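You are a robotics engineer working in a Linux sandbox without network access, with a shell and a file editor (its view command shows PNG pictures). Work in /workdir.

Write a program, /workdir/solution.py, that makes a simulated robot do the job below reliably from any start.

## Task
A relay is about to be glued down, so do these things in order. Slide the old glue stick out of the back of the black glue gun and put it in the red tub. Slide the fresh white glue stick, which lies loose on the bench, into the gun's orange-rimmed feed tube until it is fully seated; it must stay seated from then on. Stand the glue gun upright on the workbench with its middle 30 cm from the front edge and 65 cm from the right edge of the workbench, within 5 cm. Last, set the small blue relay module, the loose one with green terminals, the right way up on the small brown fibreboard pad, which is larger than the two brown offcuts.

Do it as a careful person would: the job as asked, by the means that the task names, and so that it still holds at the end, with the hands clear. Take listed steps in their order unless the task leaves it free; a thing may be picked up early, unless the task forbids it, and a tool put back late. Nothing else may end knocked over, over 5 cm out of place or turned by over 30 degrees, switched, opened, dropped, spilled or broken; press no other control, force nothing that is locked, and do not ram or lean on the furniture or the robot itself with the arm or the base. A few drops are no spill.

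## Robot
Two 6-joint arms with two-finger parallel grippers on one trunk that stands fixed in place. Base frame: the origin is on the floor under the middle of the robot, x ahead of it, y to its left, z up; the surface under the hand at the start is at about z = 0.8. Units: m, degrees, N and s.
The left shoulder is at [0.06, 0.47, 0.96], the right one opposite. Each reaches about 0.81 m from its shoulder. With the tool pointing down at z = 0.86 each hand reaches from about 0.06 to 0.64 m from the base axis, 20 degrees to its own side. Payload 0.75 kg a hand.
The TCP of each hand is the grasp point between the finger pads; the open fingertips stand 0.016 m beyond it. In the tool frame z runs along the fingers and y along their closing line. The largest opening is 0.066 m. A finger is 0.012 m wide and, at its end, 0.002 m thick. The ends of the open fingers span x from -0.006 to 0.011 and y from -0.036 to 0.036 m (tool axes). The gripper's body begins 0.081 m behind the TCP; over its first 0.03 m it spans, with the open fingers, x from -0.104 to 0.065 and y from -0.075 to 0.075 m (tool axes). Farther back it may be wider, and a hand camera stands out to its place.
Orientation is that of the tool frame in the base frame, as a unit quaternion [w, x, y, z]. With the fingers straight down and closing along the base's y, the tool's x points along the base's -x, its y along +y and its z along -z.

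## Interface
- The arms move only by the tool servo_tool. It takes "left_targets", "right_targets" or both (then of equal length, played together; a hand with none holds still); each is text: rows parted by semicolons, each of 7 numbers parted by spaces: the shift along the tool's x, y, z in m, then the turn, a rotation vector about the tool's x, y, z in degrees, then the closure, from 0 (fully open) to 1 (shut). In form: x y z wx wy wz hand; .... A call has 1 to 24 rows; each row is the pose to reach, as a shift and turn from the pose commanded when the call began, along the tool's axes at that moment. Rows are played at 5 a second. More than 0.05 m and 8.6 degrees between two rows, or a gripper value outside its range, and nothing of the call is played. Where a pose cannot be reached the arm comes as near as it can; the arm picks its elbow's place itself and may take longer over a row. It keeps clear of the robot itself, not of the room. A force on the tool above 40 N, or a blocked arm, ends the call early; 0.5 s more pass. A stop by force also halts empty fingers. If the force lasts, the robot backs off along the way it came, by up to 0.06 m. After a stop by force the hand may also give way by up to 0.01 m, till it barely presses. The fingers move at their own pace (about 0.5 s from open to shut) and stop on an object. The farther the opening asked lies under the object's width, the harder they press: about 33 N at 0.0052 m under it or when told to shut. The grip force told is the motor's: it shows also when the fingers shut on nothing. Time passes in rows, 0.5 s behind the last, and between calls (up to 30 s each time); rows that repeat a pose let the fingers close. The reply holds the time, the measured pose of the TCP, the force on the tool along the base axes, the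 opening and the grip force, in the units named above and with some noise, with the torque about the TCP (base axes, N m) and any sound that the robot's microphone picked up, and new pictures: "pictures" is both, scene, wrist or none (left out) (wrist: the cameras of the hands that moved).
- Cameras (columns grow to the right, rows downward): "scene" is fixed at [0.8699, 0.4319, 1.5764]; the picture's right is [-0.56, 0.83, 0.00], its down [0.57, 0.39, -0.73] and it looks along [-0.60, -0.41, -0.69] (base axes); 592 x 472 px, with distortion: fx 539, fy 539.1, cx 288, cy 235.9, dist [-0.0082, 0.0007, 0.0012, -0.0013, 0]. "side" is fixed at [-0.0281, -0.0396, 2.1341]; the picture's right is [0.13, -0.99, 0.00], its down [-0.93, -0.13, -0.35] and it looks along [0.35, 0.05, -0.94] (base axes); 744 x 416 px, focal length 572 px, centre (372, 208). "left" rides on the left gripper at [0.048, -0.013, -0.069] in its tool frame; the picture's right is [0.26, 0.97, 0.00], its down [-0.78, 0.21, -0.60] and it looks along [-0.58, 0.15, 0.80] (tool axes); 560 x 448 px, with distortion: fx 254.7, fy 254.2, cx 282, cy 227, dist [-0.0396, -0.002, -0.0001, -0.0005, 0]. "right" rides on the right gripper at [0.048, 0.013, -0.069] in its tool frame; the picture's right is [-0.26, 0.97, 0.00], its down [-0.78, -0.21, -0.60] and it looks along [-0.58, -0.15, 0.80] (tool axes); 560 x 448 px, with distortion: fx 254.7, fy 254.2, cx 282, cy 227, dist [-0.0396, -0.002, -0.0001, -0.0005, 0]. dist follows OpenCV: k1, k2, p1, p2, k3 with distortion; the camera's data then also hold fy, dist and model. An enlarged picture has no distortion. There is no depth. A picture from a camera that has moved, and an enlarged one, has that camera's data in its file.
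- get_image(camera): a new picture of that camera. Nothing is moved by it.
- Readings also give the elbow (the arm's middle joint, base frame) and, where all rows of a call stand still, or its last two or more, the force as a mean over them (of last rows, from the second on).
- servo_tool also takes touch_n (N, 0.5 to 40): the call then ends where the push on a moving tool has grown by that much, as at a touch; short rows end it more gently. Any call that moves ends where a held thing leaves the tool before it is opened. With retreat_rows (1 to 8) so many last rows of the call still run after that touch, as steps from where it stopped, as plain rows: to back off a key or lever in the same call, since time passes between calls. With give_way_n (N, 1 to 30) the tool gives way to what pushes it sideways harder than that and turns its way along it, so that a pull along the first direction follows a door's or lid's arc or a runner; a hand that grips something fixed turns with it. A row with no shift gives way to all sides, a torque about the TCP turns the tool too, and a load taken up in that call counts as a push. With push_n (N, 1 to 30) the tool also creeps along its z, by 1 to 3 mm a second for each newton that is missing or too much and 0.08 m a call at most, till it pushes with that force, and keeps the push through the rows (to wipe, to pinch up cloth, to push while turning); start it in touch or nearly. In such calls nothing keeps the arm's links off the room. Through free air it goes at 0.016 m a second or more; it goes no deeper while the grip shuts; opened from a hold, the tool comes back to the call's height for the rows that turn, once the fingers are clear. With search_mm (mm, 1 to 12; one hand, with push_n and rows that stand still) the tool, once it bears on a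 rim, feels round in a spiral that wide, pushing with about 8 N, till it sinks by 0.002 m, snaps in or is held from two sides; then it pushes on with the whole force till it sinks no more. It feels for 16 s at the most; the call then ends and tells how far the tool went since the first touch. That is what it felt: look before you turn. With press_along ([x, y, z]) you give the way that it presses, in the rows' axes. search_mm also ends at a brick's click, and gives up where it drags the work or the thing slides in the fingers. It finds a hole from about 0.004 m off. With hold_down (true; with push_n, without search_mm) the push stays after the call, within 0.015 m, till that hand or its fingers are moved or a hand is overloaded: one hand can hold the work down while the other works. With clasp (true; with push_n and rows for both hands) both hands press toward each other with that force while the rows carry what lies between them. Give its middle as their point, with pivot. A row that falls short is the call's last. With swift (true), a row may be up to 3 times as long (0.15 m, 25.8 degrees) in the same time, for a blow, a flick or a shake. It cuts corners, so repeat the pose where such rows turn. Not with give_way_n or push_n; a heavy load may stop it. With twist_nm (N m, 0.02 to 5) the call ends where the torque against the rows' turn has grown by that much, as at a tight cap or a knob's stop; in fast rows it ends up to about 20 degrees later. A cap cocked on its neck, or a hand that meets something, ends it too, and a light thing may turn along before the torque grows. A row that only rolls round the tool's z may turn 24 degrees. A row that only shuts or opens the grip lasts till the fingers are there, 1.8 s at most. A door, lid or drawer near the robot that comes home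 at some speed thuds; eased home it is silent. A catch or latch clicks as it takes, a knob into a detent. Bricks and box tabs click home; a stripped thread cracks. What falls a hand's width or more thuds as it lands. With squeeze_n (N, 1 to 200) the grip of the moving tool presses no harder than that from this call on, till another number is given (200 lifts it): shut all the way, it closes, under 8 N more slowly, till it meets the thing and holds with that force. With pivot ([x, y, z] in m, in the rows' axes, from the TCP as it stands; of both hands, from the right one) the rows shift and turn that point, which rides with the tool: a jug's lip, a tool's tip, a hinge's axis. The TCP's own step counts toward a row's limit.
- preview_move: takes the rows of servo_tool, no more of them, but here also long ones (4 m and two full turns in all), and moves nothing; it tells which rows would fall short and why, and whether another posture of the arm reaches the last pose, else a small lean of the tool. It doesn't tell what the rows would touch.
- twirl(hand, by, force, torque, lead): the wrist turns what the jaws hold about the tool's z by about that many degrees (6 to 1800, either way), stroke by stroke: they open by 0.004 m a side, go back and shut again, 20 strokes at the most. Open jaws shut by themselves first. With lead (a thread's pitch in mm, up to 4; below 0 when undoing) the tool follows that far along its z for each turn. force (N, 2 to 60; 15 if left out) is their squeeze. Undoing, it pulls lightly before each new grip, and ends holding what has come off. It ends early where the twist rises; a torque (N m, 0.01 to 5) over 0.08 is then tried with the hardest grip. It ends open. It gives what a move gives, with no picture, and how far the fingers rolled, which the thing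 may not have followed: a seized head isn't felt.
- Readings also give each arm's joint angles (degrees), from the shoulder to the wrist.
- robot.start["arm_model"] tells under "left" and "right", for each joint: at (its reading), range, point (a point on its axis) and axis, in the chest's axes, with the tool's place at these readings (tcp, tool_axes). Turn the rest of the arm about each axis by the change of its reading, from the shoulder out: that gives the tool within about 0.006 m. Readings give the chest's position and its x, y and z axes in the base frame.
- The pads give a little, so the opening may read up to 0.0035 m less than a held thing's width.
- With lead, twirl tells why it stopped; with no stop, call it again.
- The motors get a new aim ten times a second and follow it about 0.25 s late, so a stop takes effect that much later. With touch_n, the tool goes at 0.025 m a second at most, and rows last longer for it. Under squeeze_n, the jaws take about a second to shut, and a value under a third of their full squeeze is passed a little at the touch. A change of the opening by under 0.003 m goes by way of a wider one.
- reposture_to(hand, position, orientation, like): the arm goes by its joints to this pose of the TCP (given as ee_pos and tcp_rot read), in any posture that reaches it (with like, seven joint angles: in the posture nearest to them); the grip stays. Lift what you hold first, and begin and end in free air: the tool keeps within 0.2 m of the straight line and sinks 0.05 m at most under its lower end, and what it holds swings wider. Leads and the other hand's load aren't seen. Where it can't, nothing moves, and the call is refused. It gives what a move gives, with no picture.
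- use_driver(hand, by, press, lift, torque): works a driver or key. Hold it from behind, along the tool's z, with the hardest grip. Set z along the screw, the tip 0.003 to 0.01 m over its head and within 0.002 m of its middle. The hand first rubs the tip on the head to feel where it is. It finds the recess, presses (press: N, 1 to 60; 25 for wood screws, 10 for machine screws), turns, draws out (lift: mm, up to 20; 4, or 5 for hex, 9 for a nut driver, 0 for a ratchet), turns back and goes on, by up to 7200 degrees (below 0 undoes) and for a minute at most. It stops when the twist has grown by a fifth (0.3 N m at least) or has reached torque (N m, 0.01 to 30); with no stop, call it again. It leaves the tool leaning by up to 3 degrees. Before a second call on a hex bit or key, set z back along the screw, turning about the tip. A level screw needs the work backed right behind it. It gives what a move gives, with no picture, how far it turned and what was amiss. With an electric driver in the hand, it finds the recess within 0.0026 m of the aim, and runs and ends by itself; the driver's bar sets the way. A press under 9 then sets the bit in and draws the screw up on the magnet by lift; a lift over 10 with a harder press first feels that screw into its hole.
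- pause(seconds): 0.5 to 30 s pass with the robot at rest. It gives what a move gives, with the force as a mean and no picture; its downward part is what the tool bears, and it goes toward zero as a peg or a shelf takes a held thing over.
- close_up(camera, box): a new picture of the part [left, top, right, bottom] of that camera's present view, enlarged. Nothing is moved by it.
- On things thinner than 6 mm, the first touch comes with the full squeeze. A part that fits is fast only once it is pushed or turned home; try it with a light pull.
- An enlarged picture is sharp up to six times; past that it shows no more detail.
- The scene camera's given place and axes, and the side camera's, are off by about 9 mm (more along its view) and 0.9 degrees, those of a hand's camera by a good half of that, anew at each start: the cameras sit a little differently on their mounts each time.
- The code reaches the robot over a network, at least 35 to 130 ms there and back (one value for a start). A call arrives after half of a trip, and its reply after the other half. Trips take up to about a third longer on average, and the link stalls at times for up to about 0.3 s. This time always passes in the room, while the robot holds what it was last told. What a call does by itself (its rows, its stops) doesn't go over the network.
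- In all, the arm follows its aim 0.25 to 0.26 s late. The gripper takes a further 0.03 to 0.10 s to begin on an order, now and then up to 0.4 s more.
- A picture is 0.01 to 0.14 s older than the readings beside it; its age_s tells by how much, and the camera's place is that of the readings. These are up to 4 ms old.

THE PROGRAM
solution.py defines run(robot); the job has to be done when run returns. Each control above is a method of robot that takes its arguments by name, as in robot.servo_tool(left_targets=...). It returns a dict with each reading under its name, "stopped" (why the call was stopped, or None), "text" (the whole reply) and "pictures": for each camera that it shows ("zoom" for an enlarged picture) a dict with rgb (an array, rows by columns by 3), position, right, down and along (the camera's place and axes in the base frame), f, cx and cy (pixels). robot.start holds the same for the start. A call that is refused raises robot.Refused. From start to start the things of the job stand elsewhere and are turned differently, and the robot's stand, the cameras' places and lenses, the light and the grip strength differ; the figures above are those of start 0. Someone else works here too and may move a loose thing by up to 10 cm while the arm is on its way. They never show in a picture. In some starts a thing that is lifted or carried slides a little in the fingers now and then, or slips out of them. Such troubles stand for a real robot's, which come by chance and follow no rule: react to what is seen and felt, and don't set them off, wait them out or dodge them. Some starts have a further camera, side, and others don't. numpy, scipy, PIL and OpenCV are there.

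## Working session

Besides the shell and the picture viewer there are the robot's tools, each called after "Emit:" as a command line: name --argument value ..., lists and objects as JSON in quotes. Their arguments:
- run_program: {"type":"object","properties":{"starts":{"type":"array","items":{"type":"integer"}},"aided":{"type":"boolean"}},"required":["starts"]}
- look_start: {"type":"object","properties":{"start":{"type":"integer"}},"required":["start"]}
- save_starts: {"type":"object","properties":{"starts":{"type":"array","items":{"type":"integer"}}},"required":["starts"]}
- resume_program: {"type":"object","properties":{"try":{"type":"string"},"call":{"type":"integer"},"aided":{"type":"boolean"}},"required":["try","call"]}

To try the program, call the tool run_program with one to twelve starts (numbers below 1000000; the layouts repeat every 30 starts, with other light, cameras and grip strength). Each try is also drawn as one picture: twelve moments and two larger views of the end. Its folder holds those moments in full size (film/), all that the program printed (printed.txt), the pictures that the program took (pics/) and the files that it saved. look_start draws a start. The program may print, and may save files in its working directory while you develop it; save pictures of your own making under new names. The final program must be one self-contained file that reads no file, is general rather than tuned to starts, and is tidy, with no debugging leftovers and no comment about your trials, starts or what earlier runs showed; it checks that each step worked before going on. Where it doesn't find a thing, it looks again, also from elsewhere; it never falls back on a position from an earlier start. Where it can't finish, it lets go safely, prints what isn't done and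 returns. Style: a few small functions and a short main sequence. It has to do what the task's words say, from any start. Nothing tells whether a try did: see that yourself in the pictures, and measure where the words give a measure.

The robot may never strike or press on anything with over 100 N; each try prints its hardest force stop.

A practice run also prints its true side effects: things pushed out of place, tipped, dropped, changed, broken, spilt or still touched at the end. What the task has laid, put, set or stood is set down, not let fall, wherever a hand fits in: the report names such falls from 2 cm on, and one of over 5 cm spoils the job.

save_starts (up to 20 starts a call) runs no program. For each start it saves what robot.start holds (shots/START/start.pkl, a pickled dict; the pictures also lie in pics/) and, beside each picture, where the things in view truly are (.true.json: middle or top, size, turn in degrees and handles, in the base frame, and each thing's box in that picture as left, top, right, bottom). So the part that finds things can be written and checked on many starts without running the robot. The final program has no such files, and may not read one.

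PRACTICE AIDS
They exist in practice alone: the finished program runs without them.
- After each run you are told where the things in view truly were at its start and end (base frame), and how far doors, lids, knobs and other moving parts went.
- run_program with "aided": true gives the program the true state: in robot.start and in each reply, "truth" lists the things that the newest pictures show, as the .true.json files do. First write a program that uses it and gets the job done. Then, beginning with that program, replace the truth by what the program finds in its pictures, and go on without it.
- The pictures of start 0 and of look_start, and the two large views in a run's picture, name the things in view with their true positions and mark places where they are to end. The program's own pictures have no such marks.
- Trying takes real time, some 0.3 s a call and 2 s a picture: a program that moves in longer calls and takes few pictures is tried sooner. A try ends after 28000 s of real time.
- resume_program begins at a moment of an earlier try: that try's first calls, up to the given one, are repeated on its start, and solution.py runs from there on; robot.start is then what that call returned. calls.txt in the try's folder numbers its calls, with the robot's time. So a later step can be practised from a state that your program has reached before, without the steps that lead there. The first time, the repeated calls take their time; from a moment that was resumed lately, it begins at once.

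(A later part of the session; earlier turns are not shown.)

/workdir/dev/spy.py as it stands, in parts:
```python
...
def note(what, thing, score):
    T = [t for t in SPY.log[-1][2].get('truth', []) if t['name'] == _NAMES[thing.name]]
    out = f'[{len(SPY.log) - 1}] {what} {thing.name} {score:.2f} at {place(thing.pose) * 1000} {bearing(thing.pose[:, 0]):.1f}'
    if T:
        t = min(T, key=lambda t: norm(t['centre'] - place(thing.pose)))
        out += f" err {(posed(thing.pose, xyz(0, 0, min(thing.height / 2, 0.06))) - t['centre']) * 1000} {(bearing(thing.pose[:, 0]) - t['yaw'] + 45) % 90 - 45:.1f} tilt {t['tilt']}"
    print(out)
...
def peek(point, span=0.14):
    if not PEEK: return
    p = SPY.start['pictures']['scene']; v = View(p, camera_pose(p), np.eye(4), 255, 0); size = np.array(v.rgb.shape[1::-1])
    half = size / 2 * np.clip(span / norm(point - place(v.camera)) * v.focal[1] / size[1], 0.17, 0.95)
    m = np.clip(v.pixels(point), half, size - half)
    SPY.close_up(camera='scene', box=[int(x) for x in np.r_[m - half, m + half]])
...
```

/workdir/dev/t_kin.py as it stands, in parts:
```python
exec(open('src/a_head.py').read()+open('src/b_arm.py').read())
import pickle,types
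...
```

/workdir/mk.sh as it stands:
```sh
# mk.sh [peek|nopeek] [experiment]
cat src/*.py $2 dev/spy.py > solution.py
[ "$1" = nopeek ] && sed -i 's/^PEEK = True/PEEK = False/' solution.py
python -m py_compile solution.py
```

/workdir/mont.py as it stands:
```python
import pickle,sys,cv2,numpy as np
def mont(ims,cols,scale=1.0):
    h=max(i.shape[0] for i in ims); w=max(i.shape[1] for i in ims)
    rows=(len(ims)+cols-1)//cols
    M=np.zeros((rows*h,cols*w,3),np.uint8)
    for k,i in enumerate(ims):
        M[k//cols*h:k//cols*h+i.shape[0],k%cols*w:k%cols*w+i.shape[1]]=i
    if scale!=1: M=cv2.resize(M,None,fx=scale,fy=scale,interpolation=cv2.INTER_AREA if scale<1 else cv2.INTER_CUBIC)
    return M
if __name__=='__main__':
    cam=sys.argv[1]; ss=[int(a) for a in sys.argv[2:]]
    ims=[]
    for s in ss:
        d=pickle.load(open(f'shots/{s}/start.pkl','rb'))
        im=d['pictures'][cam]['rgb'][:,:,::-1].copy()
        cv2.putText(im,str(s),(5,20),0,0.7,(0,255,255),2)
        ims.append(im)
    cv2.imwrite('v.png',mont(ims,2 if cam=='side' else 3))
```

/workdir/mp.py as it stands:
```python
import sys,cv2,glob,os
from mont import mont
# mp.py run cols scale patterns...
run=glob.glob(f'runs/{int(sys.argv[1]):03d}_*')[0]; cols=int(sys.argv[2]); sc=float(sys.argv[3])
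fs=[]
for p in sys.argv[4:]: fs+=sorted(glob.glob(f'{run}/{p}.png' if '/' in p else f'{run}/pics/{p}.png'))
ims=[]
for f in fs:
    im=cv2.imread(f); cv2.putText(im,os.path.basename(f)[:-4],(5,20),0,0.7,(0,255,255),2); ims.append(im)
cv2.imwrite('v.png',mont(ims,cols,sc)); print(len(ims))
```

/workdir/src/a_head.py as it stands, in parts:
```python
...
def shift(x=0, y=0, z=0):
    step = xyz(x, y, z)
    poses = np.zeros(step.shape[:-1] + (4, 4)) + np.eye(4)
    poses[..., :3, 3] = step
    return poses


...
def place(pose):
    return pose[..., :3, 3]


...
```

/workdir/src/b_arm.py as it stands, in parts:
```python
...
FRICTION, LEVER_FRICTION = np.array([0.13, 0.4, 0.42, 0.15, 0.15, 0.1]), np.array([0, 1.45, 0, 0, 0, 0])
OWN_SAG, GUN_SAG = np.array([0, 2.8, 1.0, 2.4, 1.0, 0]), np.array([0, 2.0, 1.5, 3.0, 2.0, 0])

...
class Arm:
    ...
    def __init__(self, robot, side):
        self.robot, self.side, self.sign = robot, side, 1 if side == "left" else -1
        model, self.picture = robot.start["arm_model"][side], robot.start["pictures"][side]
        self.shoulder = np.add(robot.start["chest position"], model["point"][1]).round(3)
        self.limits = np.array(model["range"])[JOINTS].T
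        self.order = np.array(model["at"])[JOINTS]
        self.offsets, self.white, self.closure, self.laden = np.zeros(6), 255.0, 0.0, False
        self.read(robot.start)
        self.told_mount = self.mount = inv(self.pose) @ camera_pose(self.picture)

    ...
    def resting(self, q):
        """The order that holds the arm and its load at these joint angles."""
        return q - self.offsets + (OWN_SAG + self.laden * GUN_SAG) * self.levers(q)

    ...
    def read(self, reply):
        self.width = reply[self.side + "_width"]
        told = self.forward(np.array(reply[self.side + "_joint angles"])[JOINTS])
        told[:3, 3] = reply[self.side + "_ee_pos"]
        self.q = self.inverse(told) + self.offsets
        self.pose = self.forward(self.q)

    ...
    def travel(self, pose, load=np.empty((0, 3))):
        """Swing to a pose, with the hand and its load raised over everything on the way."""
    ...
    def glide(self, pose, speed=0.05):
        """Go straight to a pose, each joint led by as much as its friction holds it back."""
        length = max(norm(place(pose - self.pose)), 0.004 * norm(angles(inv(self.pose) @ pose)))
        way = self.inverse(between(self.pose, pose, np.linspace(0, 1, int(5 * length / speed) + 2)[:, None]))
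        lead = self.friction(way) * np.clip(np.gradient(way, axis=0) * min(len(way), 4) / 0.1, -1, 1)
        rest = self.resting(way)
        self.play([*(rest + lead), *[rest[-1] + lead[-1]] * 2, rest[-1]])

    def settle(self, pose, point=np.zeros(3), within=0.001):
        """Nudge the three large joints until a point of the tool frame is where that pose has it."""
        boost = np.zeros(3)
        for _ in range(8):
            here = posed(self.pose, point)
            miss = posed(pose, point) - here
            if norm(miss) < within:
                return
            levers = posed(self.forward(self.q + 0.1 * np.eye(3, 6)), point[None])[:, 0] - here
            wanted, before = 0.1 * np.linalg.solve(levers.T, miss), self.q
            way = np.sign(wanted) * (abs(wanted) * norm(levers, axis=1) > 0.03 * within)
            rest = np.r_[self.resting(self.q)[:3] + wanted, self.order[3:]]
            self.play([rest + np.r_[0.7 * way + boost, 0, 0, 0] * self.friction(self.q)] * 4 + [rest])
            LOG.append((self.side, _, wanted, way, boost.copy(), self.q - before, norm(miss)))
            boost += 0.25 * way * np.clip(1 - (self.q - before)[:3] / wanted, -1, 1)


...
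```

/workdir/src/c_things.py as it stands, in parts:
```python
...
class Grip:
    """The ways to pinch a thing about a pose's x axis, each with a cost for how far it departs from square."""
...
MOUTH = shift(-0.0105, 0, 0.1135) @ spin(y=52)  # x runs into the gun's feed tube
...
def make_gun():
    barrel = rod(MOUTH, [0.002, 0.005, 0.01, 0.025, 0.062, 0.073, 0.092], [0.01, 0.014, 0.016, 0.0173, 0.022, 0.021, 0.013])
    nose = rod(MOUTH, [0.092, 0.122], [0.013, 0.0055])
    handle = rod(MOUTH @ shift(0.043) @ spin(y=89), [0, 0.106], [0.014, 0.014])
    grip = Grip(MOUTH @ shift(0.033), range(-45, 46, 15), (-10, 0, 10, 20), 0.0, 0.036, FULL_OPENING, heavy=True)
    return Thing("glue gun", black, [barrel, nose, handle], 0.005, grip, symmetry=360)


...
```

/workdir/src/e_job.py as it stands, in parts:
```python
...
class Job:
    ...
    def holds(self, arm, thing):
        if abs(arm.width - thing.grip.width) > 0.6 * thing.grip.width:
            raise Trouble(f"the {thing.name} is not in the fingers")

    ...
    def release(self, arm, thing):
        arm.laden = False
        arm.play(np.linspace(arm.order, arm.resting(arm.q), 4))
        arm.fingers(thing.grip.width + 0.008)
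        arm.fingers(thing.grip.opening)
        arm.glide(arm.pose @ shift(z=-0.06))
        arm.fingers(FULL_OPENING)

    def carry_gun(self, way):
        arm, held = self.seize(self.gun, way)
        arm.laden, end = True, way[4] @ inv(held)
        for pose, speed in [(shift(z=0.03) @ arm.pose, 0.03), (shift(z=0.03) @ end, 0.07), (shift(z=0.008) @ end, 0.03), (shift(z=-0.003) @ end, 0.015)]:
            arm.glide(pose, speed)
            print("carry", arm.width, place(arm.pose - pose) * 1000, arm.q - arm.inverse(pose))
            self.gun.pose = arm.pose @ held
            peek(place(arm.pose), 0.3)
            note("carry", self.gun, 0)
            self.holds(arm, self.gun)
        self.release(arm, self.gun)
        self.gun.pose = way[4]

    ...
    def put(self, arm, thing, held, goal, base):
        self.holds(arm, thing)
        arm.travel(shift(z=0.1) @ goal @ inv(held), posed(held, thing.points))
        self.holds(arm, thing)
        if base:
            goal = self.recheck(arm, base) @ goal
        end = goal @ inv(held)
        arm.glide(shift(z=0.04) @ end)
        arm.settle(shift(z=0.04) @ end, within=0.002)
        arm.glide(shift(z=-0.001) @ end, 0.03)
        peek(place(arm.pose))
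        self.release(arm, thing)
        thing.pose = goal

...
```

Emit:
run_program --starts '[29,1,2]' --aided true

```text
start 29: the program ran to its end; ended at 214 s after 104 calls; force stops 0; side effects: none; picture: runs/012_start29/film.png
truly, at the start (base frame, m): hot glue stick middle [0.621, 0.096, 0.904], turned 113.0 degrees; spent cell tub middle [0.278, -0.198, 0.82], turned -75.0 degrees; hot glue stick middle [0.413, -0.096, 0.804], turned 83.0 degrees; glue gun feed tube top [0.608, 0.125, 0.866], turned -96.0 degrees; glue gun middle [0.619, 0.101, 0.86], turned 113.0 degrees; workbench middle [0.67, 0.21, 0.4], turned -90.0 degrees; relay module middle [0.255, 0.036, 0.808], turned 101.0 degrees; fibreboard mounting pad middle [0.282, 0.129, 0.803], turned -97.0 degrees; fibreboard offcut middle [0.53, 0.55, 0.801], turned -20.0 degrees; wired circuit board middle [0.61, 0.7, 0.81], turned -84.0 degrees; heatproof board middle [0.61, 0.69, 0.802], turned -90.0 degrees; test button middle [0.566, -0.239, 0.823], slid to -0.0 (shut 0.0, open 0.002); cap middle [0.365, -0.5, 0.929], turned -90.0 degrees; cell tester middle [0.58, -0.21, 0.815], turned -90.0 degrees
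truly, at the end (base frame, m): hot glue stick middle [0.622, 0.097, 0.904], turned 115.0 degrees; spent cell tub middle [0.278, -0.198, 0.82], turned -75.0 degrees; hot glue stick middle [0.413, -0.096, 0.804], turned 83.0 degrees; glue gun feed tube top [0.609, 0.126, 0.866], turned -95.0 degrees; glue gun middle [0.62, 0.102, 0.86], turned 114.0 degrees; workbench middle [0.67, 0.21, 0.4], turned -90.0 degrees; relay module middle [0.255, 0.036, 0.808], turned 101.0 degrees; fibreboard mounting pad middle [0.282, 0.129, 0.803], turned -97.0 degrees; glue gun trigger middle [0.619, 0.103, 0.839], turned to -0.0 degrees (shut 0.0, open 16.0); lithium cell with the torn sleeve middle [0.626, 0.176, 0.814], turned 92.0 degrees; purple lithium cell middle [0.646, 0.172, 0.814], turned -88.0 degrees; back holder bay spring middle [0.667, 0.142, 0.814], slid to -0.0001 (shut -0.002, open 0.001); red motor wire middle [0.607, 0.243, 0.838]; purple lithium cell middle [0.665, 0.178, 0.814], turned 92.0 degrees; centre holder bay spring middle [0.644, 0.208, 0.814], slid to -0.0001 (shut -0.002, open 0.001); black battery wire middle [0.626, 0.248, 0.831]
truly, parts that move: test button slides from 0 (shut) to 2 (open) mm: -0 at the start, -0 to -0 on the way, -0 at the end; load switch turns from -12 (shut) to 12 (open) degrees: -12 at the start, -12 to -12 on the way, -12 at the end; charge switch turns from -12 (shut) to 12 (open) degrees: -12 at the start, -12 to -12 on the way, -12 at the end; speed dial turns from 0 (shut) to 240 (open) degrees: 0 at the start, 0 to 0 on the way, 0 at the end; fan test button slides from 0 (shut) to 2 (open) mm: -0 at the start, -0 to -0 on the way, -0 at the end; glue gun trigger turns from 0 (shut) to 16 (open) degrees: -0 at the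 start, -0 to -0 on the way, -0 at the end; back holder bay spring slides from -2 (shut) to 1 (open) mm: -0.1 at the start, -0.1 to -0.1 on the way, -0.1 at the end; tester bay spring slides from -2 (shut) to 1 (open) mm: -1.6 at the start, -1.6 to -1.6 on the way, -1.6 at the end
survey tub 0.64 at [ 286.5 -198.5  800. ] 104.1 err [ 8.5 -0.5  0. ] -0.9 tilt 0
[32] survey pad 0.71 at [290.  128.8 800. ] 82.4 err [ 8.  -0.2  0. ] -0.6 tilt 0
[35] find glue gun 0.68 at [626.5 102.5 800. ] 114.3 err [ 7.5  1.5 -0.9] 1.3 tilt 0
GRIP 0.04 0 0 0.006 [1. 1. 1. 1.]
  closed 0.0377 20.9 in tool [-7.3  7.5 17.1] z 0.86 tilt 0 arm [ 0.2 -0.3 -0. ] [-0.   0.1 -0.1  0.3  0.  -0.2]
  up 0.0377 21.1 in tool [-8.2  7.7 17.3] z 0.892 tilt 1 arm [ 0.4  0.3 -2.2] [-0.   0.2  0.   0.  -0.2 -0.3]
  down 0.0376 21.6 in tool [-7.6  7.2 16.9] z 0.86 tilt 0 arm [-0.   0.2  0.1] [-0.  -0.   0.1  0.1 -0.  -0.3]
GRIP 0.05 0 0 0.006 [0.9 0.9 0.9 0.9]
  closed 0.0398 21.1 in tool [ 3.4  6.8 17.5] z 0.86 tilt 0 arm [-0.8  0.1 -0.4] [-0.  -0.1  0.2  0.2 -0.  -0.4]
  up 0.0398 20.8 in tool [ 3.5  7.8 17.5] z 0.893 tilt 0 arm [ 0.2  0.5 -2.4] [-0.   0.3 -0.2 -0.4  0.2  0.3]
  down 0.0398 20.7 in tool [ 3.1  6.7 18.1] z 0.86 tilt 0 arm [-0.9  0.3  0.2] [-0.  -0.1  0.2  0.   0.2 -0.2]
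GRIP 0.06 0 0 0.006 [0.8 0.9 0.8 0.9]
  closed 0.0399 20.9 in tool [12.7  7.5 17.3] z 0.86 tilt 0 arm [ 0.1 -0.2  0. ] [ 0.   0.  -0.1  0.   0.   0.2]
  up 0.0399 21.1 in tool [12.3  7.6 16.8] z 0.891 tilt 0 arm [-0.6  0.3 -3.8] [ 0.   0.2  0.2  0.2 -0.2 -0.4]
  down 0.0399 20.7 in tool [12.4  7.3 17.2] z 0.86 tilt 0 arm [ 0.1 -0.6  0.2] [-0.   0.1 -0.2  0.   0.2 -0.2]
GRIP 0.033 0 0 0.006 [1.  1.1 1.  1.1]
  closed 0.036 21.4 in tool [-14.4   7.6  17.1] z 0.86 tilt 0 arm [ 0.3 -0.3  0.1] [ 0.   0.1 -0.2 -0.   0.1  0.1]
  up 0.036 20.9 in tool [-14.2   7.3  17.1] z 0.891 tilt 0 arm [-0.1  0.5 -4.1] [-0.   0.3  0.1  0.1 -0.1 -0.5]
  down 0.036 21.2 in tool [-14.3   7.6  17.1] z 0.86 tilt 0 arm [ 0.2 -0.3 -0. ] [ 0.   0.1 -0.1  0.1  0.  -0.2]
GRIP 0.033 0 0 0.0 [0.9 0.9 0.9 0.9]
  closed 0.0372 20.7 in tool [-14.7   7.   24.1] z 0.86 tilt 0 arm [-0.4 -0.1  1. ] [-0.  -0.  -0.2 -0.3  0.4  0.1]
  up 0.0372 20.4 in tool [-14.9   7.   24.3] z 0.891 tilt 0 arm [-0.3  0.8 -2.7] [-0.   0.2  0.  -0.3  0.1  0.1]
  down 0.0372 20.7 in tool [-15.    7.1  23.4] z 0.86 tilt 0 arm [-0.  -0.7  0.7] [-0.   0.2 -0.5 -0.1  0.5  0.1]
GRIP 0.045 15 10 0.006 [inf inf 1.1 1.1]
  closed 0.0401 21.2 in tool [  3.9 -11.9  15.9] z 0.86 tilt 2 arm [0.6 0.2 0.6] [-0.  -0.  -0.1 -0.2 -0.   0.3]
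  up 0.0399 20.7 in tool [  5.  -11.7  16.4] z 0.892 tilt 5 arm [-0.4  0.5 -1.3] [-0.  -0.   0.2  0.1 -0.1 -0.2]
  down 0.0398 20.5 in tool [  4.5 -11.6  15.3] z 0.86 tilt 1 arm [ 0.  -0.8  0.5] [-0.   0.1 -0.4  0.3  0.5 -0.4]

start 1: the program ran to its end; ended at 163 s after 82 calls; force stops 0; side effects: none; picture: runs/012_start1/film.png
truly, at the start (base frame, m): hot glue stick middle [0.671, 0.096, 0.904], turned 113.0 degrees; spent cell tub middle [0.465, -0.225, 0.82], turned 106.0 degrees; hot glue stick middle [0.365, 0.061, 0.804], turned -22.0 degrees; glue gun feed tube top [0.658, 0.125, 0.866], turned -96.0 degrees; glue gun middle [0.669, 0.101, 0.86], turned 113.0 degrees; workbench middle [0.72, 0.21, 0.4], turned -90.0 degrees; relay module middle [0.358, -0.141, 0.808], turned 164.0 degrees; fibreboard mounting pad middle [0.444, 0.214, 0.803], turned 158.0 degrees; cap middle [0.415, -0.5, 0.929], turned -90.0 degrees; test button middle [0.616, -0.239, 0.823], slid to -0.0 (shut 0.0, open 0.002); cell tester middle [0.63, -0.21, 0.815], turned -90.0 degrees; bottle of rinse water middle [0.415, -0.5, 0.868], turned -90.0 degrees; tester bay spring middle [0.655, -0.242, 0.822], slid to -0.0016 (shut -0.002, open 0.001); fan test button middle [0.588, 0.248, 0.825], slid to -0.0 (shut 0.0, open 0.002)
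truly, at the end (base frame, m): hot glue stick middle [0.672, 0.104, 0.904], turned 114.0 degrees; spent cell tub middle [0.465, -0.225, 0.82], turned 106.0 degrees; hot glue stick middle [0.365, 0.061, 0.804], turned -22.0 degrees; glue gun feed tube top [0.659, 0.133, 0.866], turned -96.0 degrees; glue gun middle [0.669, 0.109, 0.86], turned 113.0 degrees; workbench middle [0.72, 0.21, 0.4], turned -90.0 degrees; relay module middle [0.358, -0.141, 0.808], turned 164.0 degrees; fibreboard mounting pad middle [0.444, 0.214, 0.803], turned 158.0 degrees; front holder bay spring middle [0.677, 0.14, 0.814], slid to -0.0001 (shut -0.002, open 0.001); lithium cell with the torn sleeve middle [0.676, 0.176, 0.814], turned 92.0 degrees; purple lithium cell middle [0.696, 0.172, 0.814], turned -88.0 degrees; red motor wire middle [0.657, 0.243, 0.838]; back holder bay spring middle [0.717, 0.142, 0.814], slid to -0.0001 (shut -0.002, open 0.001); purple lithium cell middle [0.715, 0.178, 0.814], turned 92.0 degrees; centre holder bay spring middle [0.694, 0.208, 0.814], slid to -0.0001 (shut -0.002, open 0.001); black battery wire middle [0.676, 0.248, 0.831]
truly, parts that move: test button slides from 0 (shut) to 2 (open) mm: -0 at the start, -0 to -0 on the way, -0 at the end; tester bay spring slides from -2 (shut) to 1 (open) mm: -1.6 at the start, -1.6 to -1.6 on the way, -1.6 at the end; fan test button slides from 0 (shut) to 2 (open) mm: -0 at the start, -0 to -0 on the way, -0 at the end; load switch turns from -12 (shut) to 12 (open) degrees: -12 at the start, -12 to -12 on the way, -12 at the end; charge switch turns from -12 (shut) to 12 (open) degrees: -12 at the start, -12 to -12 on the way, -12 at the end; speed dial turns from 0 (shut) to 240 (open) degrees: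 0 at the start, 0 to 0 on the way, 0 at the end; glue gun trigger turns from 0 (shut) to 16 (open) degrees: -0 at the start, -0 to -0 on the way, -0 at the end; centre holder bay spring slides from -2 (shut) to 1 (open) mm: -0.1 at the start, -0.1 to -0.1 on the way, -0.1 at the end
649
[32] survey glue gun 0.52 at [669.   98.5 800. ] 114.3 err [ 0.  -2.5 -0.9] 1.3 tilt 0
[32] survey fresh stick 0.44 at [364.6  59.  800. ] 157.6 err [-0.4 -2.  -0.5] -0.4 tilt 0
[32] survey relay 0.56 at [ 355.5 -140.8  800. ] 74.6 err [-2.5  0.2  0.5] 0.6 tilt 0
[32] survey tub 0.69 at [ 462.5 -226.   800. ] 105.5 err [-2.5 -1.   0. ] -0.5 tilt 0
[32] survey pad 0.64 at [444.8 212.  800. ] 157.6 err [ 0.8 -2.   0. ] -0.4 tilt 0
[35] find glue gun 0.68 at [670.   97.5 800. ] 113.0 err [ 1.  -3.5 -0.9] 0.0 tilt 0
GRIP 0.04 0 0 0.006 [inf inf inf inf]
GRIP 0.05 0 0 0.006 [3.6 inf 3.6 inf]
  closed 0.039 23.0 in tool [ 1.2 -0.8 16.3] z 0.86 tilt 0 arm [ 0.6 -0.1  0.6] [-0.   0.1 -0.4 -0.2  0.1  0.2]
  up 0.039 22.5 in tool [-1.7 -0.4 17.3] z 0.887 tilt 6 arm [-0.5  0.1 -4.4] [-0.   0.4 -0.1 -0.   0.2 -0.4]
  down 0.039 23.1 in tool [ 0.8 -0.4 15.3] z 0.86 tilt 0 arm [-0.6  0.1  0.3] [-0.  -0.1  0.1 -0.   0.2 -0.1]
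GRIP 0.06 0 0 0.006 [3.  3.2 3.  3.2]
  closed 0.0391 22.6 in tool [11.9 -0.6 16.4] z 0.86 tilt 0 arm [-0.4  0.6  0.2] [-0.1 -0.1  0.1 -0.   0.2 -0.2]
  up 0.0384 22.7 in tool [-12.6  -1.2  26.9] z 0.864 tilt 2 arm [-0.1 -0.  -5. ] [-0.   0.5 -0.2  0.1  0.  -0.2]
  down 0.038 22.9 in tool [-12.6   0.5  24. ] z 0.86 tilt 0 arm [ 4.5 -1.7 23.7] [-0.1 -1.5 -0.4  1.3 -0.1 -0.1]
GRIP 0.033 0 0 0.006 [inf inf inf inf]
GRIP 0.033 0 0 0.0 [inf inf inf inf]
GRIP 0.045 15 10 0.006 [inf inf 2.3 2.5]
  closed 0.039 23.2 in tool [-1.9  4.6 16.8] z 0.86 tilt 0 arm [-0.3 -1.4  2.1] [ 0.1 -0.  -0.3  0.2  0.3 -0.1]
  up 0.039 22.9 in tool [-2.7  4.5 16.8] z 0.887 tilt 1 arm [-1.  -0.  -5.3] [ 0.1  0.2  0.5 -0.  -0.4 -0.2]
  down 0.039 22.7 in tool [-2.   4.6 16.5] z 0.86 tilt 0 arm [-0.1  0.3  2. ] [ 0.  -0.2 -0.1 -0.4  0.3  0.6]

start 2: the program ran to its end; ended at 248 s after 124 calls; force stops 0; side effects: none; picture: runs/012_start2/film.png
truly, at the start (base frame, m): hot glue stick middle [0.621, 0.046, 0.904], turned 113.0 degrees; spent cell tub middle [0.312, -0.344, 0.82], turned -142.0 degrees; hot glue stick middle [0.309, -0.018, 0.804], turned 147.0 degrees; glue gun feed tube top [0.608, 0.075, 0.866], turned -96.0 degrees; glue gun middle [0.619, 0.051, 0.86], turned 113.0 degrees; workbench middle [0.67, 0.16, 0.4], turned -90.0 degrees; relay module middle [0.303, -0.147, 0.808], turned -106.0 degrees; fibreboard mounting pad middle [0.421, 0.189, 0.803], turned 91.0 degrees; fan test button middle [0.538, 0.198, 0.825], slid to -0.0 (shut 0.0, open 0.002); speed dial middle [0.538, 0.255, 0.829], turned to 0.0 degrees (shut 0.0, open 240.0); charge switch middle [0.538, 0.305, 0.824], turned to -12.0 degrees (shut -12.0, open 12.0); red motor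 wire middle [0.607, 0.193, 0.838]; glue gun trigger middle [0.618, 0.052, 0.839], turned to -0.0 degrees (shut 0.0, open 16.0); battery board middle [0.59, 0.235, 0.822], turned -90.0 degrees; black battery wire middle [0.626, 0.197, 0.831]; black current sensor link wire middle [0.612, 0.19, 0.81]
truly, at the end (base frame, m): hot glue stick middle [0.62, 0.052, 0.904], turned 113.0 degrees; spent cell tub middle [0.312, -0.344, 0.82], turned -142.0 degrees; hot glue stick middle [0.309, -0.018, 0.804], turned 147.0 degrees; glue gun feed tube top [0.607, 0.082, 0.866], turned -96.0 degrees; glue gun middle [0.617, 0.058, 0.86], turned 113.0 degrees; workbench middle [0.67, 0.16, 0.4], turned -90.0 degrees; relay module middle [0.303, -0.147, 0.808], turned -106.0 degrees; fibreboard mounting pad middle [0.421, 0.189, 0.803], turned 91.0 degrees; glue gun trigger middle [0.617, 0.059, 0.839], turned to -0.0 degrees (shut 0.0, open 16.0); front holder bay spring middle [0.627, 0.09, 0.814], slid to -0.0001 (shut -0.002, open 0.001); lithium cell with the torn sleeve middle [0.626, 0.126, 0.814], turned 92.0 degrees; purple lithium cell middle [0.646, 0.122, 0.814], turned -88.0 degrees; red motor wire middle [0.608, 0.193, 0.838]; purple lithium cell middle [0.665, 0.128, 0.814], turned 92.0 degrees; centre holder bay spring middle [0.644, 0.158, 0.814], slid to -0.0001 (shut -0.002, open 0.001); black battery wire middle [0.626, 0.197, 0.831]
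truly, parts that move: fan test button slides from 0 (shut) to 2 (open) mm: -0 at the start, -0 to -0 on the way, -0 at the end; speed dial turns from 0 (shut) to 240 (open) degrees: 0 at the start, 0 to 0 on the way, 0 at the end; charge switch turns from -12 (shut) to 12 (open) degrees: -12 at the start, -12 to -12 on the way, -12 at the end; glue gun trigger turns from 0 (shut) to 16 (open) degrees: -0 at the start, -0 to -0 on the way, -0 at the end; test button slides from 0 (shut) to 2 (open) mm: -0 at the start, -0 to -0 on the way, -0 at the end; load switch turns from -12 (shut) to 12 (open) degrees: -12 at the start, -12 to -12 on the way, -12 at the end; centre holder bay spring slides from -2 (shut) to 1 (open) mm: -0.1 at the start, -0.1 to -0.1 on the way, -0.1 at the end; front holder bay spring slides from -2 (shut) to 1 (open) mm: -0.1 at the start, -0.1 to -0.1 on the way, -0.1 at the end
t 0
[32] survey tub 0.69 at [ 313.5 -342.5  800. ] 37.3 err [1.5 1.5 0. ] -0.7 tilt 0
[32] survey pad 0.70 at [421.2 192.  800. ] 92.0 err [0.2 3.  0. ] 1.0 tilt 0
[35] find glue gun 0.69 at [620.5  56.  800. ] 115.0 err [ 1.5  5.  -0.9] 2.0 tilt 0
GRIP 0.04 0 0 0.006 [1.6 1.7 1.6 1.7]
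  closed 0.037 25.7 in tool [-4.1  2.3 21.2] z 0.86 tilt 1 arm [ 0.4 -0.2 -0. ] [-0.   0.2 -0.4 -0.3  0.2  0.4]
  up 0.037 25.1 in tool [-4.3  2.1 21.3] z 0.891 tilt 1 arm [-1.7  0.7 -3.8] [-0.   0.1  0.4  0.2  0.2 -0.6]
  down 0.037 25.7 in tool [-4.5  2.  20.7] z 0.86 tilt 1 arm [ 0.4  0.2 -0.1] [-0.1  0.1 -0.1  0.   0.1  0. ]
GRIP 0.05 0 0 0.006 [1.5 1.5 1.5 1.5]
  closed 0.0391 25.8 in tool [ 6.   2.  21.6] z 0.86 tilt 1 arm [-1.1  0.1  0.2] [ 0.  -0.2  0.4  0.1 -0.1 -0.4]
  up 0.0391 25.8 in tool [ 6.3  2.  21.9] z 0.892 tilt 1 arm [-1.2  0.4 -2.8] [ 0.   0.   0.3 -0.1  0.   0.1]
  down 0.0391 25.3 in tool [ 6.1  1.7 22.5] z 0.86 tilt 1 arm [-0.6 -0.2  0.6] [-0.  -0.  -0.1 -0.1  0.4  0.3]
GRIP 0.06 0 0 0.006 [1.3 1.4 1.3 1.4]
  closed 0.0392 26.1 in tool [17.9  1.8 22. ] z 0.86 tilt 0 arm [-0.8  0.5 -1.1] [-0.  -0.1  0.4  0.3 -0.1 -0.4]
  up 0.0392 26.0 in tool [17.1  2.  21.9] z 0.892 tilt 0 arm [-1.3 -0.  -3.4] [ 0.   0.2  0.1 -0.2  0.2 -0.1]
  down 0.0392 26.2 in tool [17.6  1.9 21.5] z 0.86 tilt 0 arm [-0.5 -1.  -1.1] [ 0.1  0.3 -0.4 -0.4  0.3  0.5]
GRIP 0.033 0 0 0.006 [1.8 1.9 1.8 1.9]
  closed 0.0358 26.2 in tool [-10.1   2.4  21.7] z 0.86 tilt 1 arm [ 0.  -0.  -0.5] [-0.  -0.   0.3  0.6 -0.3 -0.6]
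  up 0.0358 25.8 in tool [-10.3   2.8  22.2] z 0.89 tilt 2 arm [-0.6  1.2 -5. ] [-0.   0.   0.8  0.3 -0.5 -0.2]
  down 0.0358 26.5 in tool [-10.4   2.7  21.8] z 0.86 tilt 1 arm [-0.6  0.8 -0.2] [-0.  -0.3  0.5  0.1 -0.2 -0.2]
GRIP 0.033 0 0 0.0 [1.5 1.6 1.5 1.6]
  closed 0.0368 25.2 in tool [-10.8   2.4  28.7] z 0.86 tilt 1 arm [-0.1  0.2  0.6] [-0.  -0.1  0.1  0.1 -0.  -0.3]
  up 0.0368 26.4 in tool [-11.1   2.1  28.9] z 0.888 tilt 1 arm [-0.2  0.9 -6. ] [-0.1  0.5  0.1  0.2  0.  -0.6]
  down 0.0368 26.2 in tool [-10.8   1.7  28.3] z 0.861 tilt 1 arm [-0.5  0.7  1.4] [-0.1 -0.2  0.2  0.3  0.3 -0.8]
GRIP 0.045 15 10 0.006 [inf inf 1.6 1.5]
  closed 0.0398 26.3 in tool [-6.7 -7.8 17.6] z 0.86 tilt 0 arm [-2.9  1.2 -5.8] [ 0.1 -0.   1.  -0.1 -0.5 -0.2]
  up 0.0398 26.4 in tool [-6.5 -8.6 17.5] z 0.897 tilt 0 arm [-1.1 -0.5 -3.7] [ 0.1  0.2  0.1  0.1 -0.  -0.1]
  down 0.0398 26.0 in tool [-6.2 -8.2 17.6] z 0.863 tilt 0 arm [-0.4  0.2 -2.5] [ 0.   0.2 -0.  -0.   0.1 -0. ]
```

```bash
cd /workdir && python - <<'E'
import re
def sub(f,a,b):
    s=open(f).read(); assert s.count(a)==1,(f,a,s.count(a)); open(f,'w').write(s.replace(a,b))
f='src/b_arm.py'
sub(f,'OWN_SAG, GUN_SAG = np.array([0, 2.8, 1.0, 2.4, 1.0, 0]), np.array([0, 2.0, 1.5, 3.0, 2.0, 0])','SAG = np.array([0, 2.8, 1.0, 2.4, 1.0, 0])')
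sub(f,'self.offsets, self.white, self.closure, self.laden = np.zeros(6), 255.0, 0.0, False','self.offsets, self.white, self.closure = np.zeros(6), 255.0, 0.0')
sub(f,'(OWN_SAG + self.laden * GUN_SAG)','SAG')
sub(f,'holds the arm and its load at','holds the arm at')
sub(f,'''    def settle(self''','''    def lower(self, pose):
        """Sink to a little under a pose, or until what the hand holds bears on something."""
        for height in np.arange(-0.003, place(self.pose - pose)[2] - 0.003, 0.008)[::-1]:
            self.glide(shift(z=height) @ pose, 0.02)
            if place(self.pose - pose)[2] > height + 0.003:
                return

    def settle(self''')
f='src/c_things.py'
sub(f,'Grip(MOUTH @ shift(0.033), range(-45, 46, 15), (-10, 0, 10, 20), 0.0, 0.036,','Grip(MOUTH @ shift(0.05), range(-30, 31, 10), (-10, 0, 10, 20), -0.006, 0.039,')
f='src/e_job.py'
sub(f,'        arm.laden = False\n','')
s=open(f).read()
a=s.index('        arm.laden, end = True'); b=s.index('        self.release(arm, self.gun)')
s=s[:a]+'''        end = way[4] @ inv(held)
        for pose, speed in [(shift(z=0.035) @ arm.pose, 0.03), (shift(z=0.035) @ end, 0.07)]:
            arm.glide(pose, speed)
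            print("carry", arm.width, place(arm.pose - pose) * 1000)
            self.gun.pose = arm.pose @ held
            peek(place(arm.pose), 0.3)
            note("carry", self.gun, 0)
            self.holds(arm, self.gun)
        arm.lower(end)
        print("down", arm.width, place(arm.pose - end) * 1000)
'''+s[b:]
open(f,'w').write(s)
sub(f,'arm.travel(shift(z=0.1) @ goal @ inv(held), posed','arm.travel(goal @ inv(held) @ shift(-0.024, 0, -0.12), posed')
sub(f,'''        arm.glide(shift(z=-0.001) @ end, 0.03)
''','''        arm.lower(end)
        print("down", arm.width, place(arm.pose - end) * 1000)
''')
E
cat > dev/ed.py <<'E'
def sub(f,a,b):
    f='src/'+{'a':'a_head','b':'b_arm','c':'c_things','d':'d_sight','e':'e_job'}[f]+'.py' if len(f)==1 else f
    s=open(f).read(); assert s.count(a)==1,(f,a,s.count(a)); open(f,'w').write(s.replace(a,b))
def cut(f,a,b,new):
    f='src/'+{'a':'a_head','b':'b_arm','c':'c_things','d':'d_sight','e':'e_job'}[f]+'.py' if len(f)==1 else f
    s=open(f).read(); assert s.count(a)==1,(f,a,s.count(a)); i=s.index(a); j=s.index(b,i+1) if b else len(s); open(f,'w').write(s[:i]+new+s[j:])
E
sh mk.sh
```

```text
(no output)
```

Emit:
run_program --starts '[29,0]' --aided true

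```text
start 29: the program ran to its end; ended at 130 s after 71 calls; force stops 0; side effects: none; picture: runs/013_start29/film.png
truly, at the start (base frame, m): hot glue stick middle [0.621, 0.096, 0.904], turned 113.0 degrees; spent cell tub middle [0.278, -0.198, 0.82], turned -75.0 degrees; hot glue stick middle [0.413, -0.096, 0.804], turned 83.0 degrees; glue gun feed tube top [0.608, 0.125, 0.866], turned -96.0 degrees; glue gun middle [0.619, 0.101, 0.86], turned 113.0 degrees; workbench middle [0.67, 0.21, 0.4], turned -90.0 degrees; relay module middle [0.255, 0.036, 0.808], turned 101.0 degrees; fibreboard mounting pad middle [0.282, 0.129, 0.803], turned -97.0 degrees; fibreboard offcut middle [0.53, 0.55, 0.801], turned -20.0 degrees; wired circuit board middle [0.61, 0.7, 0.81], turned -84.0 degrees; heatproof board middle [0.61, 0.69, 0.802], turned -90.0 degrees; test button middle [0.566, -0.239, 0.823], slid to -0.0 (shut 0.0, open 0.002); cap middle [0.365, -0.5, 0.929], turned -90.0 degrees; cell tester middle [0.58, -0.21, 0.815], turned -90.0 degrees
truly, at the end (base frame, m): hot glue stick middle [0.416, 0.063, 0.903], turned 165.0 degrees; spent cell tub middle [0.278, -0.198, 0.82], turned -75.0 degrees; hot glue stick middle [0.413, -0.096, 0.804], turned 83.0 degrees; glue gun feed tube top [0.386, 0.071, 0.864], turned -44.0 degrees; glue gun middle [0.412, 0.065, 0.858], turned 165.0 degrees; workbench middle [0.67, 0.21, 0.4], turned -90.0 degrees; relay module middle [0.255, 0.036, 0.808], turned 101.0 degrees; fibreboard mounting pad middle [0.282, 0.129, 0.803], turned -97.0 degrees; glue gun trigger middle [0.411, 0.065, 0.838], turned to -0.0 degrees (shut 0.0, open 16.0); fan test button middle [0.538, 0.248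, 0.825], slid to -0.0 (shut 0.0, open 0.002); lithium cell with the torn sleeve middle [0.626, 0.176, 0.814], turned 92.0 degrees; red motor wire middle [0.608, 0.243, 0.838]; speed dial middle [0.538, 0.305, 0.829], turned to 0.0 degrees (shut 0.0, open 240.0); purple lithium cell middle [0.646, 0.172, 0.814], turned -88.0 degrees; back holder bay spring middle [0.667, 0.142, 0.814], slid to -0.0001 (shut -0.002, open 0.001); cell tester middle [0.58, -0.21, 0.815], turned -90.0 degrees
truly, parts that move: test button slides from 0 (shut) to 2 (open) mm: -0 at the start, -0 to -0 on the way, -0 at the end; load switch turns from -12 (shut) to 12 (open) degrees: -12 at the start, -12 to -12 on the way, -12 at the end; charge switch turns from -12 (shut) to 12 (open) degrees: -12 at the start, -12 to -12 on the way, -12 at the end; speed dial turns from 0 (shut) to 240 (open) degrees: 0 at the start, 0 to 0 on the way, 0 at the end; fan test button slides from 0 (shut) to 2 (open) mm: -0 at the start, -0 to -0 on the way, -0 at the end; glue gun trigger turns from 0 (shut) to 16 (open) degrees: -0 at the start, -0 to -0 on the way, -0 at the end; back holder bay spring slides from -2 (shut) to 1 (open) mm: -0.1 at the start, -0.1 to -0.1 on the way, -0.1 at the end; tester bay spring slides from -2 (shut) to 1 (open) mm: -1.6 at the start, -1.6 to -1.6 on the way, -1.6 at the end
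568
[32] survey glue gun 0.53 at [627.5 102.5 800. ] 113.0 err [ 8.5  1.5 -0.9] 0.0 tilt 0
[32] survey fresh stick 0.23 at [422.4 -95.2 800. ] 83.0 err [ 9.4  0.8 -0.5] -0.0 tilt 0
[32] survey relay 0.58 at [263.2  37.  800. ] 12.6 err [8.2 1.  0.5] 1.6 tilt 0
[32] survey tub 0.63 at [ 287.5 -196.5  800. ] 105.5 err [9.5 1.5 0. ] 0.5 tilt 0
[32] survey pad 0.72 at [290.  129.2 800. ] 82.4 err [8.  0.2 0. ] -0.6 tilt 0
[35] find glue gun 0.68 at [625.5 104.5 800. ] 113.0 err [ 6.5  3.5 -0.9] 0.0 tilt 0
single [ 0.5 -0.5  0. ] -1.329530628440941
recheck glue gun 0.7 [ 0.5 -0.5  0. ]
[38] recheck glue gun 0.70 at [626. 104. 800.] 113.0 err [ 7.   3.  -0.9] 0.0 tilt 0
at grasp [-2.9  0.7 -1.5] [-0.1 -0.4  0.2]
closed 0.0418 [-3.4  0.7 -1.5]
carry 0.0418 [-1.2  0.8 -3.2]
[53] carry glue gun 0.00 at [624.1 105.3 831.7] 112.9 err [5.6 0.9 2.8] -3.1 tilt 9
carry 0.0418 [-0.8  1.6 -3.5]
[55] carry glue gun 0.00 at [416.8  64.1 831.5] 164.9 err [ 7.1 -3.3  3.5] -3.1 tilt 9
down 0.0417 [-0.1 -0.1 -1.2]
[68] find glue gun 0.70 at [419.5  65.5 800. ] 166.9 err [7.5 0.5 1.1] 1.9 tilt 1
recheck glue gun 0.0 [-26. -21.   0.]
solution.py", line 886, in run
    try: _run(SPY)
         ~~~~^^^^^
  File "solution.py", line 844, in run
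    job.pull_old()
    ~~~~~~~~~~~~^^
  File "solution.py", line 792, in pull_old
    arm, held = self.seize(self.old, way, self.gun)
                ~~~~~~~~~~^^^^^^^^^^^^^^^^^^^^^^^^^
  File "solution.py", line 732, in seize
    start = self.recheck(arm, base or thing) @ start
            ~~~~~~~~~~~~^^^^^^^^^^^^^^^^^^^^
  File "solution.py", line 719, in recheck
    raise Trouble(f"the {thing.name} is no longer where it was")
<run_path>.Trouble: the glue gun is no longer where it was

start 0: the program ran to its end; ended at 245 s after 132 calls; force stops 0; side effects: glue stick is still touched; picture: runs/013_start0/film.png
truly, at the start (base frame, m): hot glue stick middle [0.621, 0.146, 0.904], turned 113.0 degrees; spent cell tub middle [0.355, -0.232, 0.82], turned 10.0 degrees; hot glue stick middle [0.468, 0.108, 0.804], turned -130.0 degrees; glue gun feed tube top [0.608, 0.175, 0.866], turned -96.0 degrees; glue gun middle [0.619, 0.151, 0.86], turned 113.0 degrees; workbench middle [0.67, 0.26, 0.4], turned -90.0 degrees; relay module middle [0.27, -0.076, 0.808], turned 162.0 degrees; fibreboard mounting pad middle [0.345, 0.289, 0.803], turned -96.0 degrees; fan test button middle [0.538, 0.298, 0.825], slid to -0.0 (shut 0.0, open 0.002); test button middle [0.566, -0.189, 0.823], slid to -0.0 (shut 0.0, open 0.002); cell tester middle [0.579, -0.16, 0.815], turned -90.0 degrees; speed dial middle [0.538, 0.355, 0.829], turned to 0.0 degrees (shut 0.0, open 240.0); glue gun trigger middle [0.618, 0.152, 0.839], turned to -0.0 degrees (shut 0.0, open 16.0); cap middle [0.365, -0.45, 0.929], turned -90.0 degrees; tester bay spring middle [0.605, -0.192, 0.822], slid to -0.0016 (shut -0.002, open 0.001); red motor wire middle [0.608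, 0.293, 0.838]
truly, at the end (base frame, m): hot glue stick middle [0.354, -0.224, 0.806], turned -22.0 degrees; spent cell tub middle [0.355, -0.228, 0.82], turned 9.0 degrees; hot glue stick middle [0.414, -0.031, 0.966], turned 146.0 degrees; glue gun feed tube top [0.35, 0.008, 0.864], turned -63.0 degrees; glue gun middle [0.372, -0.007, 0.858], turned 146.0 degrees; workbench middle [0.67, 0.26, 0.4], turned -90.0 degrees; relay module middle [0.27, -0.076, 0.808], turned 162.0 degrees; fibreboard mounting pad middle [0.345, 0.289, 0.803], turned -96.0 degrees; glue gun trigger middle [0.372, -0.006, 0.838], turned to -0.0 degrees (shut 0.0, open 16.0); test button middle [0.566, -0.189, 0.823], slid to -0.0 (shut 0.0, open 0.002); cell tester middle [0.579, -0.16, 0.815], turned -90.0 degrees; tester bay spring middle [0.605, -0.192, 0.822], slid to -0.0016 (shut -0.002, open 0.001); cap middle [0.365, -0.45, 0.929], turned -90.0 degrees; bottle of rinse water middle [0.365, -0.45, 0.868], turned -90.0 degrees; green lithium cell middle [0.656, -0.337, 0.811], turned 90.0 degrees; glue stick tray middle [0.702, -0.109, 0.806], turned -80.0 degrees
truly, parts that move: fan test button slides from 0 (shut) to 2 (open) mm: -0 at the start, -0 to -0 on the way, -0 at the end; test button slides from 0 (shut) to 2 (open) mm: -0 at the start, -0 to -0 on the way, -0 at the end; speed dial turns from 0 (shut) to 240 (open) degrees: 0 at the start, 0 to 0 on the way, 0 at the end; glue gun trigger turns from 0 (shut) to 16 (open) degrees: -0 at the start, -0 to -0 on the way, -0 at the end; tester bay spring slides from -2 (shut) to 1 (open) mm: -1.6 at the start, -1.6 to -1.6 on the way, -1.6 at the end; load switch turns from -12 (shut) to 12 (open) degrees: -12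 at the start, -12 to -12 on the way, -12 at the end; charge switch turns from -12 (shut) to 12 (open) degrees: -12 at the start, -12 to -12 on the way, -12 at the end; centre holder bay spring slides from -2 (shut) to 1 (open) mm: -0.1 at the start, -0.1 to -0.1 on the way, -0.1 at the end
. ] 49.9 err [ 1.  -1.6 -0.5] -0.1 tilt 0
[32] survey relay 0.63 at [269.5 -78.8 800. ] 72.7 err [-0.5 -2.8  0.5] 0.7 tilt 0
[32] survey tub 0.68 at [ 356.  -233.5  800. ] 9.1 err [ 1.  -1.5  0. ] -0.9 tilt 0
[32] survey pad 0.70 at [346.  288.8 800. ] 84.0 err [ 1.  -0.2  0. ] 0.0 tilt 0
[35] find glue gun 0.67 at [620.5 151.  800. ] 115.7 err [ 1.5  0.  -0.9] 2.7 tilt 0
single [ 0.  -2.5  0. ] -2.6590612568818743
recheck glue gun 0.7 [-1.  -0.5  0. ]
[38] recheck glue gun 0.70 at [619.5 150.5 800. ] 114.3 err [ 0.5 -0.5 -0.9] 1.3 tilt 0
at grasp [ 0.5 -0.2 -0.1] [-0.  -0.  -0.1]
closed 0.0402 [ 0.2 -0.2 -0.2]
carry 0.0402 [-0.7  0.9 -5.4]
[51] carry glue gun 0.00 at [618.5 151.7 829.5] 114.4 err [ 0.7 -0.6 -0.4] 0.4 tilt 2
carry 0.0394 [ 1.   1.4 -1.5]
[54] carry glue gun 0.00 at [370.9 -12.4 833.4] 135.4 err [ 0.1 -1.5  0.5] -1.6 tilt 6
down 0.0394 [ 0.5  0.7 -1. ]
[68] find glue gun 0.61 at [371.  -8. 800.] 142.9 err [0.  1.  1.1] -0.1 tilt 1
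single [ 4.  -3.5  0. ] -133.31502785082117
recheck glue gun 0.65 [ 0.  -0.5  0. ]
[71] recheck glue gun 0.65 at [371.   -8.5 800. ] 144.3 err [0.  0.5 1.1] 1.3 tilt 1
at grasp [ 0.1 -0.6 -0.4] [ 0.1  0.1 -0.1]
closed 0.0059 [ 0.1 -0.6 -0.5]
[78] pull glue gun 0.00 at [371.   -8.5 800. ] 144.3 err [-1.  -1.5  1.1] -1.7 tilt 1
[80] pull glue gun 0.00 at [371.   -8.5 800. ] 144.3 err [-1.  -1.5  1.1] -1.7 tilt 1
recheck tub 0.73 [-1.  1.  0.]
[83] recheck tub 0.73 at [ 355.  -232.5  800. ] 10.6 err [ 0.  -0.5  0. ] 0.6 tilt 0
down 0.0059 [-0.4 -0.5 -2.6]
[98] find glue gun 0.58 at [371.5  -6.  800. ] 145.6 err [-0.5  1.   1.1] -0.4 tilt 1
[103] find fresh stick 0.51 at [469.4 106.2 800. ] 49.9 err [ 1.4 -1.8 -0.5] -0.1 tilt 0
recheck fresh stick 0.76 [ 0.  -0.6  0. ]
[106] recheck fresh stick 0.76 at [469.4 105.6 800. ] 49.9 err [ 1.4 -2.4 -0.5] -0.1 tilt 0
at grasp [-0.  -0.1 -2.1] [-0.1  0.1  0. ]
closed 0.0059 [ 0.   0.8 -2.2]
Traceback (most recent call last):
  File "solution.py", line 886, in run
    try: _run(SPY)
         ~~~~^^^^^
  File "solution.py", line 845, in run
    job.feed()
    ~~~~~~~~^^
  File "solution.py", line 820, in feed
    m2 = sighted(views, mouth, ring_gauge)
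  File "solution.py", line 529, in sighted
    read = np.array([gauge(view, axis @ turn) for view, turn in zip(views, turns)])
                     ~~~~~^^^^^^^^^^^^^^^^^^^
  File "solution.py", line 505, in ring_gauge
    raise Trouble("the feed tube's rim is not in sight")
<run_path>.Trouble: the feed tube's rim is not in sight
```

```bash
cd /workdir && sed -i "s|run=glob.glob(f'runs/{int(sys.argv\[1\]):03d}_\*')\[0\]|a=sys.argv[1].split(':'); run=glob.glob(f'runs/{int(a[0]):03d}_start'+(a[1] if len(a)>1 else '*'))[0]|" mp.py && ls runs/013_start0/pics/*.png | tail -18 | xargs -n1 basename | tr '\n' ' '; ls runs/013_start29/pics/*.png | tail -7 | xargs -n1 basename | tr '\n' ' '; python mp.py 13:0 4 0.7 '08[5-9]_*' '09*_*' '1*_*'
```

```text
042_left.png 046_left.png 058_zoom.png 062_zoom.png 066_zoom.png 083_right.png 087_right.png 092_zoom.png 095_zoom.png 098_zoom.png 102_right.png 110_zoom.png 119_right.png 125_left.png 128_left.png 135_zoom.png 154_zoom.png 158_zoom.png 042_left.png 046_left.png 061_zoom.png 064_zoom.png 067_zoom.png 083_right.png 087_right.png 12
```

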